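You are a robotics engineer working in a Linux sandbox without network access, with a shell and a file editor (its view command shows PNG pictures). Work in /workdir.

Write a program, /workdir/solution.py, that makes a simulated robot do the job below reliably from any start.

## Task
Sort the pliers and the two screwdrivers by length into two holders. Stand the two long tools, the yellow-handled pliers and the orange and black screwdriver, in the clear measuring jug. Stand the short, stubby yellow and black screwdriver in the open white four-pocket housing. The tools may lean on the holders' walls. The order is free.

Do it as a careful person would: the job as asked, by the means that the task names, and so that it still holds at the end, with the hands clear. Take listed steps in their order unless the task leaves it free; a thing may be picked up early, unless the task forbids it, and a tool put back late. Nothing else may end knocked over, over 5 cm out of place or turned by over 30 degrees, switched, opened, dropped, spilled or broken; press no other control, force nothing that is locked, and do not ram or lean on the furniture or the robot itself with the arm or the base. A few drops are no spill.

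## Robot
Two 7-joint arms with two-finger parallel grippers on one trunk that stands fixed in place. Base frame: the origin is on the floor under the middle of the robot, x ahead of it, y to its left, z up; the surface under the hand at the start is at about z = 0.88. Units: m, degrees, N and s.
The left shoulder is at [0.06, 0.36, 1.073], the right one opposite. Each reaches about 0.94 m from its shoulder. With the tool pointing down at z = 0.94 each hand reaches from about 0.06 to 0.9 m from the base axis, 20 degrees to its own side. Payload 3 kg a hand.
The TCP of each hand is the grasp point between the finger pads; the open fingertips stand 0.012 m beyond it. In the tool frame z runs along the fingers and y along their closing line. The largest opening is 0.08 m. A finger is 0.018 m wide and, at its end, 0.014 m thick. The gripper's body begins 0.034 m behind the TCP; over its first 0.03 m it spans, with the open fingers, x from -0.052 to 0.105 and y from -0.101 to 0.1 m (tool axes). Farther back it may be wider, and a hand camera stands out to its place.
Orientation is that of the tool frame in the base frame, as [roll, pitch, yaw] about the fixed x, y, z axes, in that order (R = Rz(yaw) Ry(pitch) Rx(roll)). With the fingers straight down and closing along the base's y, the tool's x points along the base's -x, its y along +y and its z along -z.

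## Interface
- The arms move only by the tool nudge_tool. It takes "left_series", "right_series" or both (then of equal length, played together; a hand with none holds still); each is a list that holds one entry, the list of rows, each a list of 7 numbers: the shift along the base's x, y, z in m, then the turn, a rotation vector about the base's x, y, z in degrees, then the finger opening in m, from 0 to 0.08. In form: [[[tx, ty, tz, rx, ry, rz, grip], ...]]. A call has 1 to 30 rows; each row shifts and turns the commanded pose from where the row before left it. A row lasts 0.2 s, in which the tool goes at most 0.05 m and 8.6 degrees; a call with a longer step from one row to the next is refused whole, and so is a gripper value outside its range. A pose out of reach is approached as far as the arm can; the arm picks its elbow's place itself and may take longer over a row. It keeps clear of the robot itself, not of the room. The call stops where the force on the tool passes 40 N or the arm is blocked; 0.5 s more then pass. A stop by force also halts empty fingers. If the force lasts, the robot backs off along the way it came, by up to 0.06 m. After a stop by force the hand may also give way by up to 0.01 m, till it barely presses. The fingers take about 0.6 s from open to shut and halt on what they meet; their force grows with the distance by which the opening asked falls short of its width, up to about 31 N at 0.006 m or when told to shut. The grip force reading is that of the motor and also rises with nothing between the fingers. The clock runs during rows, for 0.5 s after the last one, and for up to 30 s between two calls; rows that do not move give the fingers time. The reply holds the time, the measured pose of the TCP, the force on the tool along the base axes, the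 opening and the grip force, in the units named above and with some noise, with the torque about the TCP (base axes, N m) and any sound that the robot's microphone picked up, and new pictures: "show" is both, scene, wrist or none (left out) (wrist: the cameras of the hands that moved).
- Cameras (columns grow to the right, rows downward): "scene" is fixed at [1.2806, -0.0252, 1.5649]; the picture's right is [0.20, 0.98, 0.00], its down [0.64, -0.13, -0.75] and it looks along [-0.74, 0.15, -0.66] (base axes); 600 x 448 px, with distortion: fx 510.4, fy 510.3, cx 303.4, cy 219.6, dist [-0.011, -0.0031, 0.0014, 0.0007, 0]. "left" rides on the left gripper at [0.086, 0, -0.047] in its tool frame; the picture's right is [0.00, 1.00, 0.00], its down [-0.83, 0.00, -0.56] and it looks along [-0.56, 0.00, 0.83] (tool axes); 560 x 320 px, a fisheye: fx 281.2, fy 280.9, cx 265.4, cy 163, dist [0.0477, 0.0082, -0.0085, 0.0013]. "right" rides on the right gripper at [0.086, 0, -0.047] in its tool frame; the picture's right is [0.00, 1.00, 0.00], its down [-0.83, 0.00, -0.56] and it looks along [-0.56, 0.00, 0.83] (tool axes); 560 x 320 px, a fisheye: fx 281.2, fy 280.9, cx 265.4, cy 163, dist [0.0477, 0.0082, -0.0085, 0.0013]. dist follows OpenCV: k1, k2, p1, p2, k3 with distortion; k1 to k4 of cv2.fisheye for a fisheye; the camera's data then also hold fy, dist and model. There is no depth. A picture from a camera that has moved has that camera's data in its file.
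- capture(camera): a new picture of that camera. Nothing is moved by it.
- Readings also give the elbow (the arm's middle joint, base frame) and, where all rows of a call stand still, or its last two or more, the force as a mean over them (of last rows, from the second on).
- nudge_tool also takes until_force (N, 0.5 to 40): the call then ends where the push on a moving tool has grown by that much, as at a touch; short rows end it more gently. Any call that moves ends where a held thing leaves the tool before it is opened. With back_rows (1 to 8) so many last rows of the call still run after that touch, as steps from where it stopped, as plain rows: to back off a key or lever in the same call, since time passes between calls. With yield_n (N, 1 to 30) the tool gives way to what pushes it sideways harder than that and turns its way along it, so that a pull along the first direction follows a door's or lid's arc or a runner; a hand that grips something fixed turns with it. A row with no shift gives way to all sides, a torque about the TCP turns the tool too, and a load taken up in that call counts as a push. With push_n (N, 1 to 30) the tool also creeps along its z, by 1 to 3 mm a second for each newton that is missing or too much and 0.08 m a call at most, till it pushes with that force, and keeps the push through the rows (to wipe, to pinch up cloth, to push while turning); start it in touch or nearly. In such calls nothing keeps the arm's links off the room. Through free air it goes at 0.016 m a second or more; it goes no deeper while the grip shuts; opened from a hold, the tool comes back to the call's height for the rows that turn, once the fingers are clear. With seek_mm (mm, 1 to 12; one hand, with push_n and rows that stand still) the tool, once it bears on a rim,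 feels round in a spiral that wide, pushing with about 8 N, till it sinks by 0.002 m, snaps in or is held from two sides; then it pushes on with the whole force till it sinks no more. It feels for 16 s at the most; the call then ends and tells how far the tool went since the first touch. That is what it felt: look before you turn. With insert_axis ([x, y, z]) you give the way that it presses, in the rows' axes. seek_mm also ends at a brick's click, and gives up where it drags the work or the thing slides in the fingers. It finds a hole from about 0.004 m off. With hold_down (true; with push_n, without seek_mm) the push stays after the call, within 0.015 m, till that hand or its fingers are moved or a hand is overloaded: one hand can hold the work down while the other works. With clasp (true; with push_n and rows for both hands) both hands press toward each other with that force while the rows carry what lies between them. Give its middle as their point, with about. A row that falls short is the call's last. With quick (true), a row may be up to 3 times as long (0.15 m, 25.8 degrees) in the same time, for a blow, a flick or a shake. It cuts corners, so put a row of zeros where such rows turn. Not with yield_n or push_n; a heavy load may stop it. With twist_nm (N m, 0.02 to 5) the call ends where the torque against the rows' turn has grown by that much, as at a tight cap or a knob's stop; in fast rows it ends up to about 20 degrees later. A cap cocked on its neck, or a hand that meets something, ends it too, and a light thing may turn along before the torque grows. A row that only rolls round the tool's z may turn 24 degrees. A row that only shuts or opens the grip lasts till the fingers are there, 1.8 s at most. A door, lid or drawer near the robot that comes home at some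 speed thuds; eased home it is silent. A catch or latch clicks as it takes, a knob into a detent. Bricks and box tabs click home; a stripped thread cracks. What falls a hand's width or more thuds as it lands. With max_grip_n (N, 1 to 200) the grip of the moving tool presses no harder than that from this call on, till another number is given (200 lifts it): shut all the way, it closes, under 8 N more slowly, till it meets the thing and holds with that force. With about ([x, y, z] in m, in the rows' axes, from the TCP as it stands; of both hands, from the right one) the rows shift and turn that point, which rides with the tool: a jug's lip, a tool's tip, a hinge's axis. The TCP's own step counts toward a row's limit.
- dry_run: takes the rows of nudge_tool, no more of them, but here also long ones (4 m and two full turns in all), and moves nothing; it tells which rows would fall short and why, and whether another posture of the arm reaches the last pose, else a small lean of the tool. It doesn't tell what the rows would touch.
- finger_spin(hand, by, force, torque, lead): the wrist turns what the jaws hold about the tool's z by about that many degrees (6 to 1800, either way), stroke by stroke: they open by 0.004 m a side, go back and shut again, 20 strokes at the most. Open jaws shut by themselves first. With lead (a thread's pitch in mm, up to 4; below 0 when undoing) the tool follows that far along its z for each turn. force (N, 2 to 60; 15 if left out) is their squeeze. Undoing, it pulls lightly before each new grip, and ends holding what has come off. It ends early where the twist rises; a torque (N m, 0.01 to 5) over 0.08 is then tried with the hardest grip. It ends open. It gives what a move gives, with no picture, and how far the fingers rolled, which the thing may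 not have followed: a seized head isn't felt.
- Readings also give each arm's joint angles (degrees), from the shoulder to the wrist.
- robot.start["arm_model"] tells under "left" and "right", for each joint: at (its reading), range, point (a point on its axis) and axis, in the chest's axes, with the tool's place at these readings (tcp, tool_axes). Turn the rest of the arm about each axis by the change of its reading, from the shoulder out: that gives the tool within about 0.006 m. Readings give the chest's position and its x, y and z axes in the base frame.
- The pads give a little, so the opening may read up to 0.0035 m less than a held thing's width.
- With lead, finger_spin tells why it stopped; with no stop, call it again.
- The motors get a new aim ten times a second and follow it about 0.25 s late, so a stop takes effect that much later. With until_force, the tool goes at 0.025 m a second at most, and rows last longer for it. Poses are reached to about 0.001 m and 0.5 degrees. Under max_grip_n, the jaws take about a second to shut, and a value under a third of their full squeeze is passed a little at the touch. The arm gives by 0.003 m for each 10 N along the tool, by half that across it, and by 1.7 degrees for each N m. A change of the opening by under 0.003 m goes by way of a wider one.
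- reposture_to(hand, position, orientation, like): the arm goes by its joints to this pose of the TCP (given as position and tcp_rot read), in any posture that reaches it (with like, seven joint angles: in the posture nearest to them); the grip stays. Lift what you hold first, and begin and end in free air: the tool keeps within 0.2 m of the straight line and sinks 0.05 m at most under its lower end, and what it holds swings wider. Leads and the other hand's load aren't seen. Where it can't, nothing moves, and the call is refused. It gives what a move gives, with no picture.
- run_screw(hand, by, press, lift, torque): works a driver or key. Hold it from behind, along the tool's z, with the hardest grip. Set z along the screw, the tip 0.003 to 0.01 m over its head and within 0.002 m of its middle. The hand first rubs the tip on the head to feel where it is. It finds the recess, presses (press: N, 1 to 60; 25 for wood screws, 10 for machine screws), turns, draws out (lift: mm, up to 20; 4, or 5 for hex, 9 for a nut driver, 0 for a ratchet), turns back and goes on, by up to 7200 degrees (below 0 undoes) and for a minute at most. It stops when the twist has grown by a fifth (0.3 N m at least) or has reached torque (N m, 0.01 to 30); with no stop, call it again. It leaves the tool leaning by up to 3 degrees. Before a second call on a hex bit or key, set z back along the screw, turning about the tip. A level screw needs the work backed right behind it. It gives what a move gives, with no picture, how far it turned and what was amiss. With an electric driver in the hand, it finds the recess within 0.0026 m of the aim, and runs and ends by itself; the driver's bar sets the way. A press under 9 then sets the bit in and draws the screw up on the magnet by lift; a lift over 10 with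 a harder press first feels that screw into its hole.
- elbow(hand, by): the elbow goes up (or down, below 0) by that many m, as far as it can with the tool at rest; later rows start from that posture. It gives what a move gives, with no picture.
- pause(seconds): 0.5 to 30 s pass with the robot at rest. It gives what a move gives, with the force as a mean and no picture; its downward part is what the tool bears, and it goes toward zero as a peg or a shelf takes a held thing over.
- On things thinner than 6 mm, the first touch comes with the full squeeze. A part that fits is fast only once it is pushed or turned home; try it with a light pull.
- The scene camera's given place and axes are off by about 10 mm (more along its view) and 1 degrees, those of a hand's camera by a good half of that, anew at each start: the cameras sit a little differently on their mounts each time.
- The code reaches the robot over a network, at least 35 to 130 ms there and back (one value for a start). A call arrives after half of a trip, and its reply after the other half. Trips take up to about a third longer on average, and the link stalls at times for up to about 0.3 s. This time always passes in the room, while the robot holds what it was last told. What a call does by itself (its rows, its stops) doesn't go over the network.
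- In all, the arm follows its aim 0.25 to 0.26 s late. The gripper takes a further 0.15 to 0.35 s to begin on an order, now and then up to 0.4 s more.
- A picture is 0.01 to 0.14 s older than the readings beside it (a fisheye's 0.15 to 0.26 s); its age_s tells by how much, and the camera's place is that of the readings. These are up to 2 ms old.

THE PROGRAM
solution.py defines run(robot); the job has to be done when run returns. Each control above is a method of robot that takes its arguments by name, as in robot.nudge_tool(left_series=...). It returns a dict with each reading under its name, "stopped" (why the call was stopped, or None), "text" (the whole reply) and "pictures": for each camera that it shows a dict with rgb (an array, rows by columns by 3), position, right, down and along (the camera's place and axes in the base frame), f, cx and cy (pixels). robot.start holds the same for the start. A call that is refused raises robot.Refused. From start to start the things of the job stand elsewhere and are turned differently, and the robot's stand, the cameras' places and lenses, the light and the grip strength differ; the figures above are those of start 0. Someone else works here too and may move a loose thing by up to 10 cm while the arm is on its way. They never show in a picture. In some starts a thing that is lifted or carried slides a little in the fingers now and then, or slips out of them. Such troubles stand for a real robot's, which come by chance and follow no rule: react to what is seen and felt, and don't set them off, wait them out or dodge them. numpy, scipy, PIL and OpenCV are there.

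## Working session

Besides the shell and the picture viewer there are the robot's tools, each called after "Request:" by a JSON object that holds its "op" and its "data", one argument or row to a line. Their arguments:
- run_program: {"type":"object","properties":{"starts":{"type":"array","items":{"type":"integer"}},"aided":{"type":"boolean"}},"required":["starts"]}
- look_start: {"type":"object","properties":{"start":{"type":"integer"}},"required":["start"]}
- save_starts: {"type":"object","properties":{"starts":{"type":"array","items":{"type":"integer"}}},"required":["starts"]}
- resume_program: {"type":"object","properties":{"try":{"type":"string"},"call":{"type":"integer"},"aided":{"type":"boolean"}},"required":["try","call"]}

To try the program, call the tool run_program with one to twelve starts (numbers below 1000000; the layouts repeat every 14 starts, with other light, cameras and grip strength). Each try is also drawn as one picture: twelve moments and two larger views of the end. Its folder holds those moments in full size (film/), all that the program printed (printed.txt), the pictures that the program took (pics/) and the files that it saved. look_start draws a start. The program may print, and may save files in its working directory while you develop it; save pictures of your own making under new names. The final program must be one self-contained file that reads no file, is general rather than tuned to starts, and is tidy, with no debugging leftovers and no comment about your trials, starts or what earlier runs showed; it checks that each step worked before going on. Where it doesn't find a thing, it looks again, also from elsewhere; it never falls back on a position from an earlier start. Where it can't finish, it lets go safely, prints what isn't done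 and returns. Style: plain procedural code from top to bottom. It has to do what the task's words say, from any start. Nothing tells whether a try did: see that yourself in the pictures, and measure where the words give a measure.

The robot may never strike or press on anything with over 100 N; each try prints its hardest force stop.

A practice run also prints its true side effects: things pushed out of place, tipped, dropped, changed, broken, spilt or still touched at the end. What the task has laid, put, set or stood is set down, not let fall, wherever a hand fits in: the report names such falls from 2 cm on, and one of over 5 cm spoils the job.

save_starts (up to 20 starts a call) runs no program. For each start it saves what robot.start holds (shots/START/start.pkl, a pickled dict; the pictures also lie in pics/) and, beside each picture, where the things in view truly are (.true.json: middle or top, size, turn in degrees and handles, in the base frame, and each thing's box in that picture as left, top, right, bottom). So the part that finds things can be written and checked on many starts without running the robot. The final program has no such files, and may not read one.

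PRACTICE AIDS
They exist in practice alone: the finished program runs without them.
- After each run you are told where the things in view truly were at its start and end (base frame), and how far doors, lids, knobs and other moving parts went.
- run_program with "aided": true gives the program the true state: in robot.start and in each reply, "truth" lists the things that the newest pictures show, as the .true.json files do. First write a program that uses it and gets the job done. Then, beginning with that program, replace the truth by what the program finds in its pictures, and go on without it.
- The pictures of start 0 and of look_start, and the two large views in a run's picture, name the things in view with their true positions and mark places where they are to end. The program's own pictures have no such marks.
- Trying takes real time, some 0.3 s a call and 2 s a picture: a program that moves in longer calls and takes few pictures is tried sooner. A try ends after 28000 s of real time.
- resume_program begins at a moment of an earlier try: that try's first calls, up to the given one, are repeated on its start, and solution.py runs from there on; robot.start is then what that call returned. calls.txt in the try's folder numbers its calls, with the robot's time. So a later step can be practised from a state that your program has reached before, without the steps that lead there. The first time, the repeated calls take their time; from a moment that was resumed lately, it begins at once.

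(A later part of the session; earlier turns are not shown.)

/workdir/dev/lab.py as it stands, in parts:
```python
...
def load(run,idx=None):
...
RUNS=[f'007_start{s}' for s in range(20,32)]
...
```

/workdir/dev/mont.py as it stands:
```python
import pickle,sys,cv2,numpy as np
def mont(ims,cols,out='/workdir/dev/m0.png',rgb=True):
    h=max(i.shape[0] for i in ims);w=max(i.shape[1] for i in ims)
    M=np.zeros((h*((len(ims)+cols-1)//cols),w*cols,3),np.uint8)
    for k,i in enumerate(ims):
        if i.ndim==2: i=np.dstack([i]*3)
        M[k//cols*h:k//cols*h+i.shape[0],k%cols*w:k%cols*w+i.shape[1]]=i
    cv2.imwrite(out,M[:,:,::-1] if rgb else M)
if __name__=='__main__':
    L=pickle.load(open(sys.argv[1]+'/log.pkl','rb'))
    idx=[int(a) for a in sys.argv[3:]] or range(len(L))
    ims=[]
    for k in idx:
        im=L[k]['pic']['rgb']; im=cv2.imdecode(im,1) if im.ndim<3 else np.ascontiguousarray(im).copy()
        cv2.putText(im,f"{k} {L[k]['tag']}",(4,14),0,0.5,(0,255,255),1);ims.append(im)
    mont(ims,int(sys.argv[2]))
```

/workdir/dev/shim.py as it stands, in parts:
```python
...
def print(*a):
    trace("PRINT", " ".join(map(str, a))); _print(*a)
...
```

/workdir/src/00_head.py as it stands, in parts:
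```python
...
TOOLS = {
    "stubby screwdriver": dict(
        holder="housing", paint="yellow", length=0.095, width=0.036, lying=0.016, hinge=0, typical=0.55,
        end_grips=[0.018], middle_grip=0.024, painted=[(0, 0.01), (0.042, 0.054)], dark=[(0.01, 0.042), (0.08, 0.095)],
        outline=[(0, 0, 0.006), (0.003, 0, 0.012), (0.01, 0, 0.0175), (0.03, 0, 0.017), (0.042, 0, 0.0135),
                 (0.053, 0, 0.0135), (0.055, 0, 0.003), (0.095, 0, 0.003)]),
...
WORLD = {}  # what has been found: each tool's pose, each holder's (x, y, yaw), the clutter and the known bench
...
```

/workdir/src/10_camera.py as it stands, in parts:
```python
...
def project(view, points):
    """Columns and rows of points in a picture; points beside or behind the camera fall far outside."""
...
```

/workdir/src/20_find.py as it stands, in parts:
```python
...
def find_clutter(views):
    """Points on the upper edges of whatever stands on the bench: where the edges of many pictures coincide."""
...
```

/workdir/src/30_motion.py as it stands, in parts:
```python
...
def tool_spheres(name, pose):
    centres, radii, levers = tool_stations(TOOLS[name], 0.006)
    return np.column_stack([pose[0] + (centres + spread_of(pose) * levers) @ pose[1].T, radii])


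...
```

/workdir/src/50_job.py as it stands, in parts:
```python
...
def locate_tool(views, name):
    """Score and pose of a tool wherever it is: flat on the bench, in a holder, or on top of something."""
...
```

View /workdir/dev/m0.png

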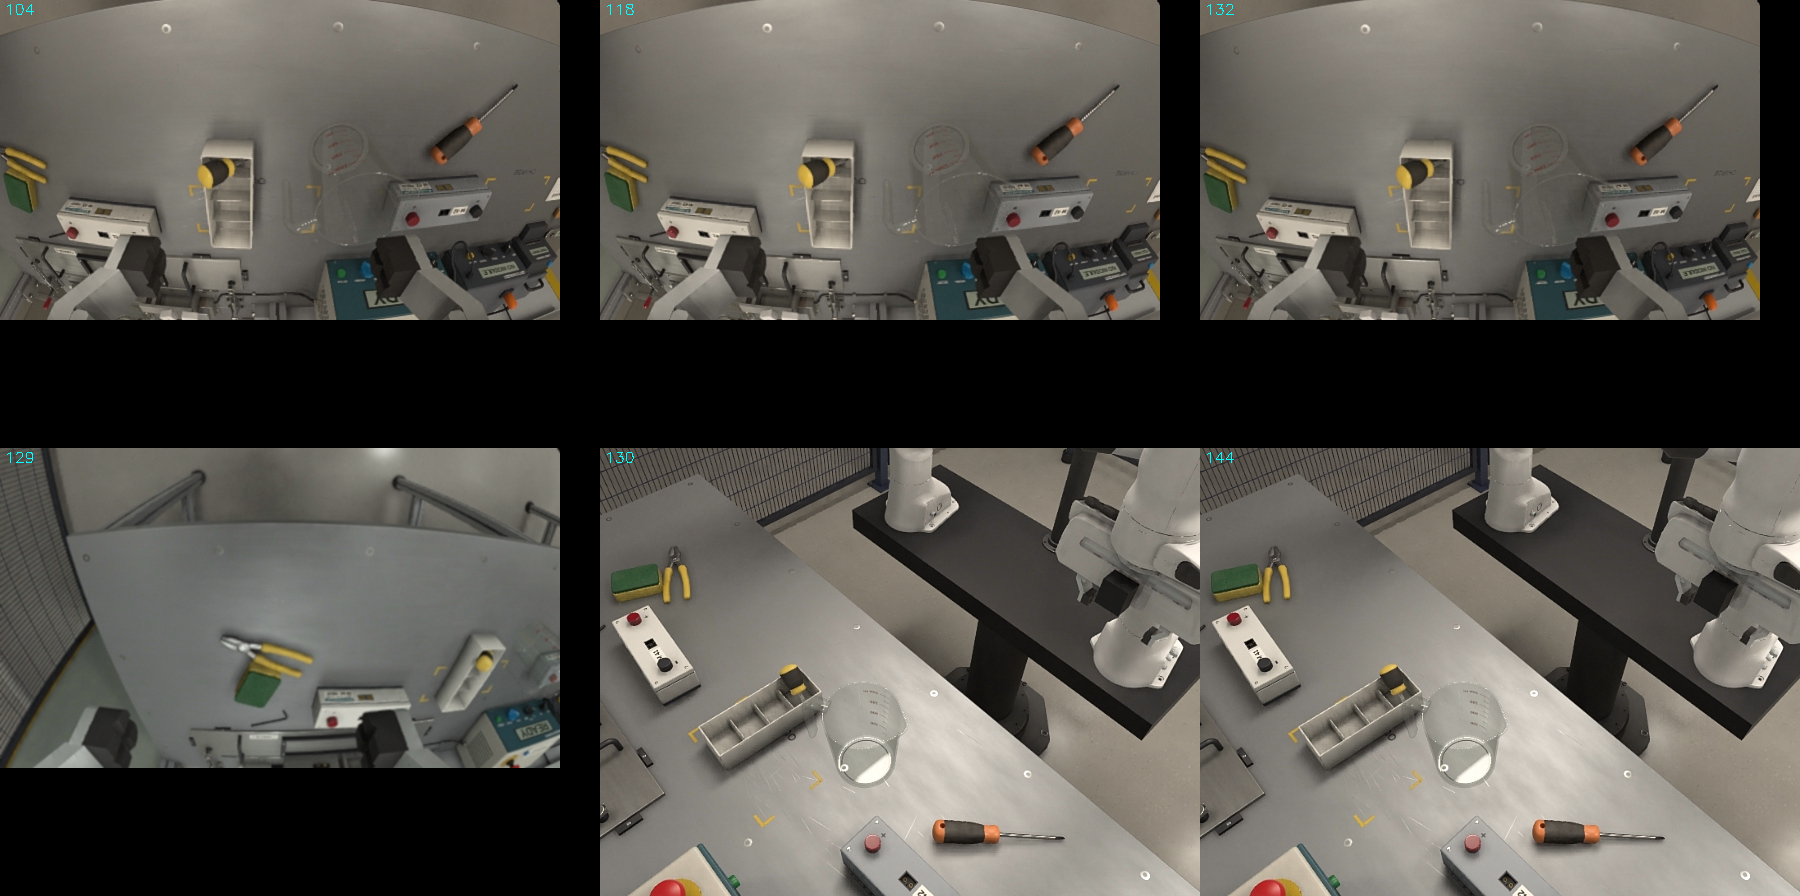

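```bash
cd /workdir; cat dev/lab.py; python3 dev/mont.py runs/015_start42 3 103 117 131; grep -E "c(106|149|213|276|313|350|387) " runs/015_start42/trace.txt | cut -c1-300
```

```text
import glob,pickle,sys,time,json,os
import numpy as np,cv2
sys.path.insert(0,'/workdir/dev')
from mont import mont
np.set_printoptions(precision=4,suppress=True,linewidth=170)
for f in sorted(glob.glob('/workdir/src/*.py')): exec(compile(open(f).read(),f,'exec'))
def trace(*a): pass
def load(run,idx=None):
    L=pickle.load(open(f'/workdir/runs/{run}/log.pkl','rb'))
    for k in MOUNT: MOUNT[k]=np.zeros(6)
    for f in (f'/workdir/dev/mount_{run}.pkl',f'/workdir/runs/{run}/mount.pkl'):
        if os.path.exists(f): MOUNT.update(pickle.load(open(f,'rb')))
    V=[];T={}
    for k,e in enumerate(L):
        if idx is not None and k not in idx: continue
        hands=[]
        if e['pic']['rgb'].ndim<3: e['pic']['rgb']=cv2.imdecode(e['pic']['rgb'],1)
        if 'state' in e:
            STATE.update(e['state']);hands=[(hand_pose(h),STATE[h+'_grip_width']) for h in SIDES]
        v=make_view(e['pic'],e['cam'],hands);v.update({a:e.get(a) for a in('tag','truth','state','world','held')});V.append(v)
        for t in e['truth'] or []:
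            n={'cross screwdriver':'long screwdriver'}.get(t['name'],t['name'])
            if n in('battery module','knurled terminal nut'): n+=str(round(t['centre'][1],1))
            T.setdefault(n,t)
    return V,T
RUNS=[f'007_start{s}' for s in range(20,32)]
def overlay(v,name,pose,size=110,zoom=4,layer=None,spread=None):
    tool=TOOLS[name];c,r,lv=tool_stations(tool,0.002);c=c+lv*spread_of(pose);P=pose[0]+c@pose[1].T
    eye=camera_pose(v)[0];ac=unit(np.cross(pose[1][:,0],eye-P));tw=np.cross(ac,pose[1][:,0])
    pts=np.vstack([P+ac*r[:,None],P-ac*r[:,None]])
    marks=[pose[0]+s*pose[1][:,0]+np.interp(s,c[:len(c)//(2 if name=='pliers' else 1),0],r[:len(c)//(2 if name=='pliers' else 1)])*(np.cos(a)*tw[0]+np.sin(a)*ac[0]) for b in tool['painted']+tool['dark'] for s in b for a in np.linspace(-1.5,1.5,9)]
    u,w=project(v,pts);cu,cw=np.median(u),np.median(w)
    M=np.array([[zoom,0,zoom*(size/2-cu)],[0,zoom,zoom*(size/2-cw)]],float)
    src=v['rgb'] if layer is None else (np.dstack([v[tool['paint']],v['dark'],1-v['clear']])*255).astype(np.uint8)
    im=cv2.warpAffine(np.ascontiguousarray(src),M,(int(size*zoom),)*2,flags=cv2.INTER_CUBIC)
    if layer is None: im=(255*(im/255.)**0.7).astype(np.uint8)
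    for Q,col in((pts,(0,255,255)),(np.array(marks),(255,0,255))):
        for a,b in zip(*project(v,Q)):
            if abs(a)<1e4 and abs(b)<1e4: cv2.circle(im,(int(M[0,0]*a+M[0,2]),int(M[1,1]*b+M[1,2])),1,col,-1)
    return im
 186.6 c106 p39 reply nudge_tool right joints allow a turn about the tool's z of: [120.0, -240.0] stopped in row 3 (right hand): the held thing left the tool; the commanded pose is now the measured 
 188.8 c106 p39 PRINT Slipped out of the right hand: the pliers.
 265.1 c149 p54 reply nudge_tool right joints allow a turn about the tool's z of: [110.0, -250.0] stopped in row 8 (right hand): the held thing left the tool; the commanded pose is now the measured 
 267.4 c149 p54 PRINT Slipped out of the right hand: the pliers.
 383.0 c213 p72 reply nudge_tool right joints allow a turn about the tool's z of: [50.0, -280.0] stopped in row 7 (right hand): the held thing left the tool; the commanded pose is now the measured 
 385.8 c213 p72 PRINT Slipped out of the right hand: the pliers.
 498.8 c276 p90 reply nudge_tool right joints allow a turn about the tool's z of: [60.0, -270.0] heard: thud stopped in row 13 (right hand): the held thing left the tool; the commanded pose is now the measured
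 502.6 c276 p90 PRINT Slipped out of the right hand: the pliers.
 570.2 c313 p104 reply nudge_tool right joints allow a turn about the tool's z of: [210.0, -180.0] stopped in row 10 (right hand): the force on the tool changed by as much as was asked; the commanded
 642.9 c350 p118 reply nudge_tool right joints allow a turn about the tool's z of: [220.0, -170.0] stopped in row 9 (right hand): the force on the tool changed by as much as was asked; the commanded 
 713.8 c387 p132 reply nudge_tool right joints allow a turn about the tool's z of: [210.0, -170.0] stopped in row 8 (right hand): the force on the tool changed by as much as was asked; the commanded 
```

View /workdir/dev/m0.png

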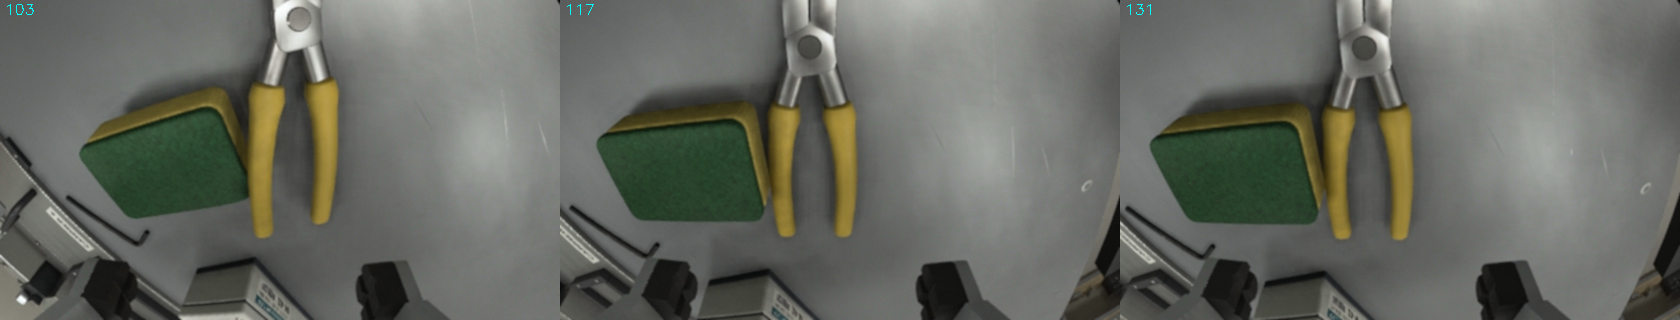

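```bash
cd /workdir; cat > dev/t16.py <<'E'
exec(open('dev/lab.py').read())
V,T=load('015_start46',[13,14,42,43,44,45,46,47])
for v in V:
    for t in v['truth'] or []:
        if t['name'].startswith('stubby'): print(v['camera'],{k:t[k] for k in t if k!='box'})
E
python3 dev/t16.py; python3 dev/mont.py runs/015_start46 3 14 43 44 45 46 47
```

```text
left {'name': 'stubby screwdriver', 'centre': [0.566, 0.041, 0.896], 'size': [0.095, 0.036, 0.033], 'yaw': 176.0, 'tilt': 0, 'foot_top_z': [0.88, 0.913], 'handles': [[0.592, 0.039, 0.896]]}
left {'name': 'stubby screwdriver', 'centre': [0.566, 0.041, 0.896], 'size': [0.095, 0.036, 0.033], 'yaw': 176.0, 'tilt': 0, 'foot_top_z': [0.88, 0.913], 'handles': [[0.592, 0.039, 0.896]]}
scene {'name': 'stubby screwdriver', 'centre': [0.485, -0.071, 0.889], 'size': [0.095, 0.036, 0.033], 'yaw': 121.0, 'tilt': 166, 'foot_top_z': [0.862, 0.917], 'handles': [[0.498, -0.092, 0.896]]}
right {'name': 'stubby screwdriver', 'centre': [0.485, -0.071, 0.889], 'size': [0.095, 0.036, 0.033], 'yaw': 121.0, 'tilt': 166, 'foot_top_z': [0.862, 0.917], 'handles': [[0.498, -0.092, 0.896]]}
right {'name': 'stubby screwdriver', 'centre': [0.485, -0.071, 0.889], 'size': [0.095, 0.036, 0.033], 'yaw': 121.0, 'tilt': 166, 'foot_top_z': [0.862, 0.917], 'handles': [[0.498, -0.092, 0.896]]}
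left {'name': 'stubby screwdriver', 'centre': [0.736, -0.008, 0.989], 'size': [0.095, 0.036, 0.033], 'yaw': -43.0, 'tilt': 90, 'foot_top_z': [0.941, 1.037], 'handles': [[0.735, -0.008, 1.015]]}
right {'name': 'stubby screwdriver', 'centre': [0.736, -0.008, 0.989], 'size': [0.095, 0.036, 0.033], 'yaw': -43.0, 'tilt': 90, 'foot_top_z': [0.941, 1.037], 'handles': [[0.735, -0.008, 1.015]]}
scene {'name': 'stubby screwdriver', 'centre': [0.736, -0.008, 0.989], 'size': [0.095, 0.036, 0.033], 'yaw': -43.0, 'tilt': 90, 'foot_top_z': [0.941, 1.037], 'handles': [[0.735, -0.008, 1.015]]}
```

View /workdir/dev/m0.png

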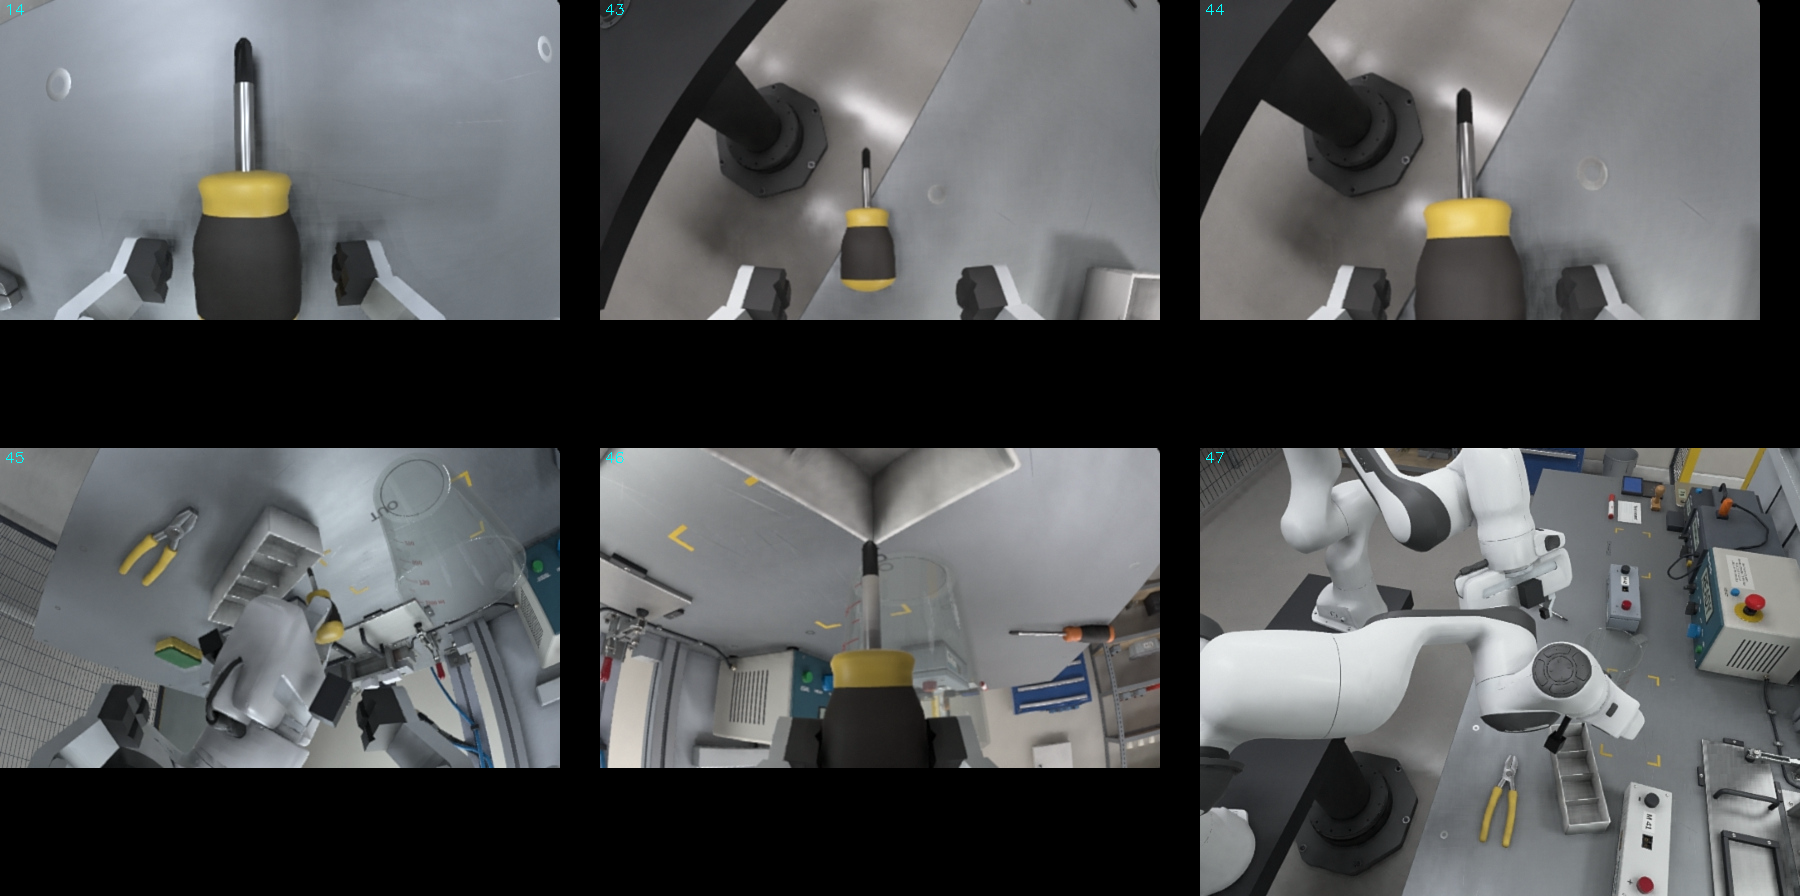

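```bash
cd /workdir; cat > dev/t17.py <<'E'
exec(open('dev/lab.py').read())
V,T=load('015_start42',list(range(104,118))+[146])
WORLD.update(V[-2]['world'])
views=V[:13]
pts=find_clutter(views)
old=WORLD['clutter']
ims=[]
for v in (views[12],V[13],views[9],views[10]):
    im=cv2.resize(v['rgb'],None,fx=1.5,fy=1.5).copy()
    for P,col in((old[:,:3],(0,255,255)),(pts,(255,0,0))):
        for a,b in zip(*project(v,P)):
            if abs(a)<1e4 and abs(b)<1e4: cv2.circle(im,(int(a*1.5),int(b*1.5)),1 if col[0]==0 else 0,col,-1)
    ims.append(cv2.copyMakeBorder(im,0,672-im.shape[0],0,900-im.shape[1],0))
ims[3]=cv2.copyMakeBorder(cv2.resize(V[-1]['rgb'],None,fx=1.5,fy=1.5),0,192,0,60,0)
cv2.imwrite('dev/m0.png',np.vstack([np.hstack(ims[:2]),np.hstack(ims[2:])])[:1160,:,::-1])
print([ (t['name'],t.get('centre'),t.get('size')) for t in T.values() if 'sponge' in t['name']])
E
python3 dev/t17.py
```

```text
[('sponge', [0.794, -0.431, 0.896], None)]
```

View /workdir/dev/m0.png

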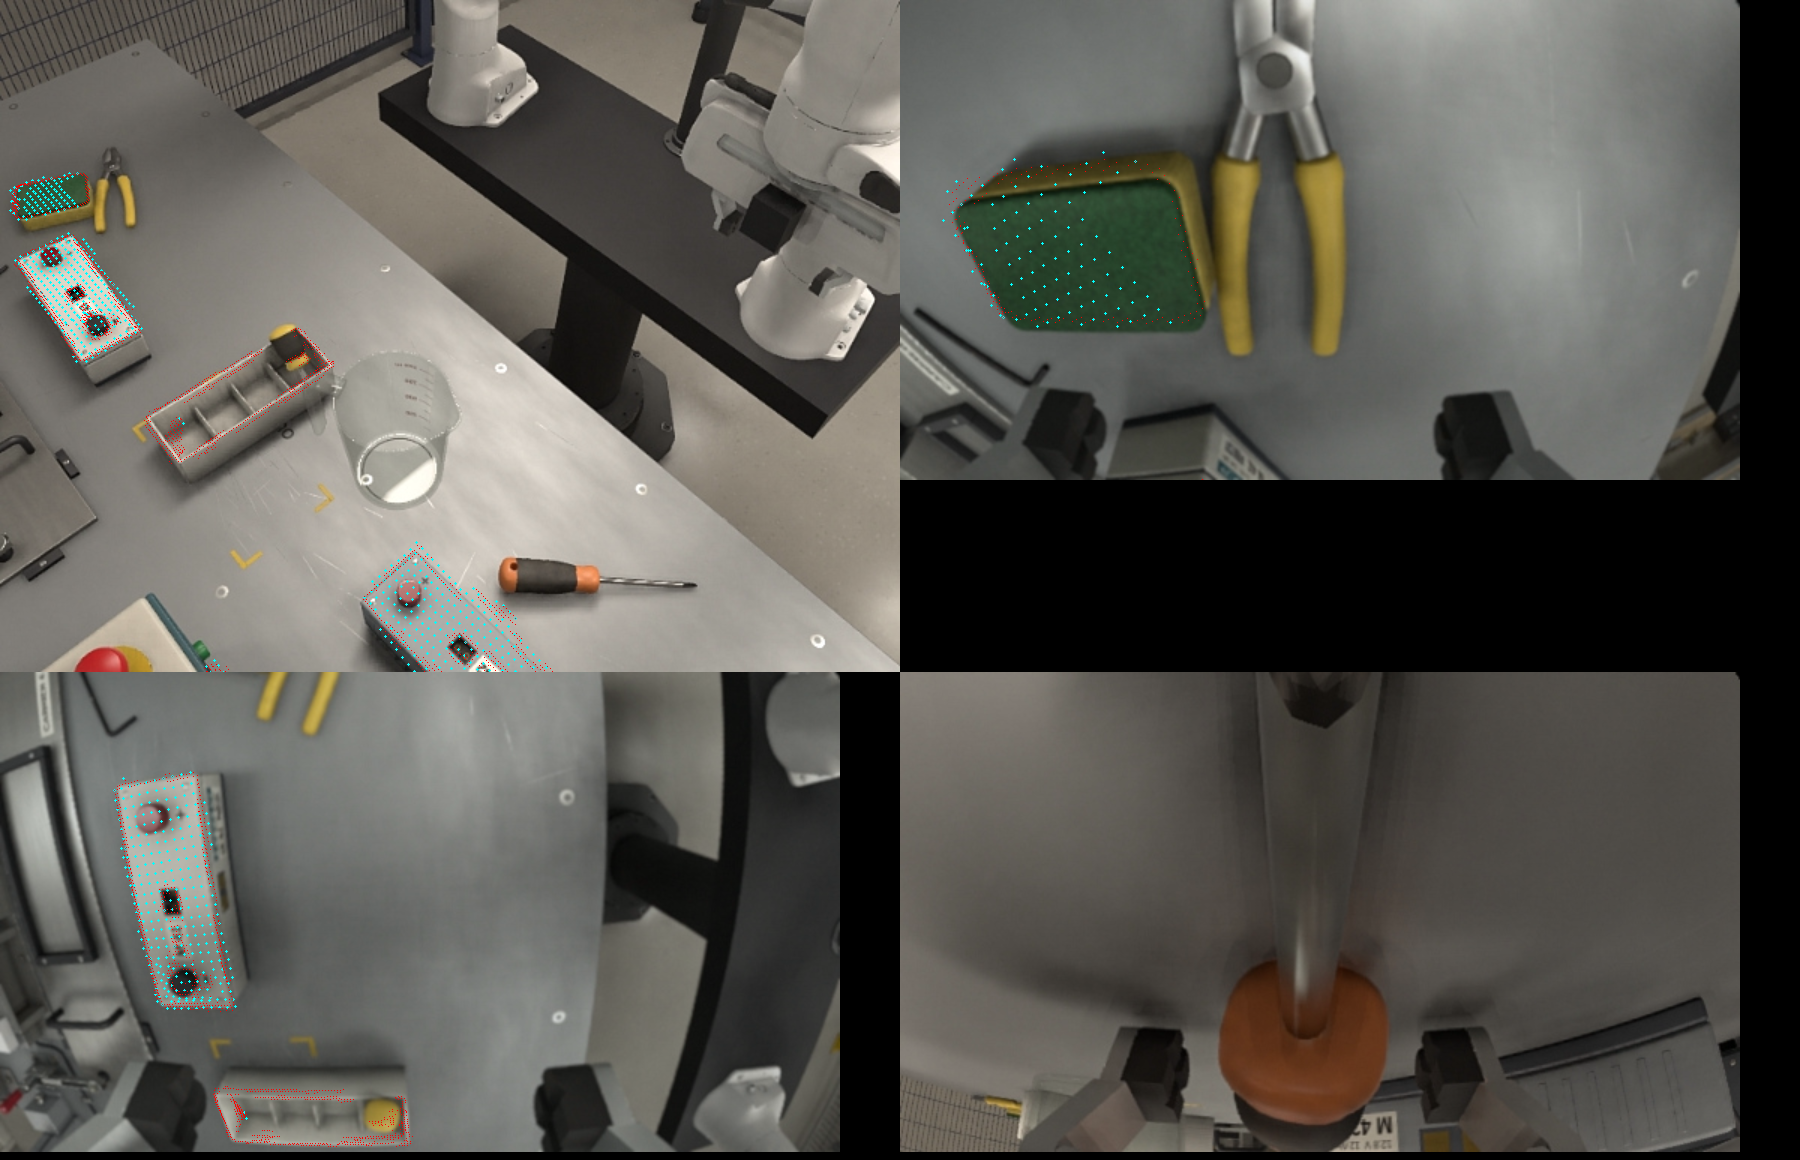

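```bash
cd /workdir; cat dev/t6.py | head -40; cat > dev/t18.py <<'E'
exec(open('dev/lab.py').read())
for run in RUNS[:12]:
    V,T=load(run)
    V=V[:13]
    pts=find_clutter(V)
    out=[]
    for n in TOOLS:
        WORLD.clear()
        s,p=locate_tool(V,n)
        sp=tool_spheres(n,p)
        d=(cdist(pts[:,:2],sp[:,:2])-sp[:,3]).min(axis=1)
        out.append(f"{n[:4]} "+str(np.histogram(d,[-1,0.003,0.006,0.009,0.012,0.02,0.03])[0]))
    print(run,*out,flush=True)
E
timeout 560 python3 dev/t18.py
```

```text
exec(open('/workdir/dev/lab.py').read())
class Fake:
    class Refused(Exception): pass
    def dry_run(s,**k): return {'text':'every row is in reach'}
robot=Fake()
def trace(*a):
    if a[0]=='ways': print(a[1][:6],a[2][:3],end=' ')
for run in RUNS if len(sys.argv)<2 else [f'007_start{s}' for s in sys.argv[1:]]:
    V,T=load(run,[12])
    for h in SIDES: STATE[h+'_position']=rest_pose(h)[0]; STATE[h+'_tcp_rot']=[180,0,180]
    WORLD.clear(); WORLD.update(pickle.load(open(f'/workdir/dev/world_{run}.pkl','rb')))
    for name in TOOLS:
        print(run[-2:],end=' ')
        for k in range(3):
            t0=time.time(); plan=choose_plan(robot,name)
            print('->',plan and (plan[0][0],np.round(plan[1],3).tolist()),f'{time.time()-t0:.1f}s',end=' ')
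            if not plan: break
            if plan[2]:
                print('RELAY',plan[2][0][:2].round(2),round(bearing(plan[2][1][:,0])),end='\n      '); WORLD[name]=plan[2]
            else:
                WORLD[name]=placements(name,plan[0],seated(WORLD[name],grasp_pose(name,WORLD[name],plan[1])))[0][1]; break
        print(flush=True)
007_start20 stub [ 0  0  0  0  0 16] plie [0 0 0 0 0 0] long [0 0 0 0 0 0]
007_start21 stub [0 0 0 0 0 0] plie [0 0 0 0 0 0] long [0 0 0 0 0 0]
007_start22 stub [0 0 0 0 0 0] plie [0 0 0 0 0 0] long [0 0 0 0 0 0]
007_start23 stub [0 0 0 0 0 0] plie [0 0 0 0 0 0] long [0 0 0 0 0 0]
007_start24 stub [0 0 0 0 0 0] plie [0 0 0 0 0 0] long [124   1   0   0   0   0]
007_start25 stub [0 0 0 0 0 0] plie [0 0 0 0 0 0] long [0 0 0 0 0 0]
007_start26 stub [0 0 0 0 0 0] plie [0 0 0 0 0 0] long [0 0 0 0 0 0]
007_start27 stub [0 0 0 0 0 0] plie [0 0 0 0 0 0] long [0 0 0 0 0 0]
007_start28 stub [0 0 0 0 0 0] plie [0 0 0 0 0 0] long [0 0 0 0 0 0]
007_start29 stub [0 0 0 0 0 0] plie [0 0 0 0 0 0] long [0 0 0 0 0 0]
007_start30 stub [0 0 0 0 0 0] plie [0 0 0 0 0 0] long [0 0 0 0 0 0]
007_start31 stub [0 0 0 0 0 0] plie [0 0 0 0 0 0] long [0 0 0 0 0 0]
```

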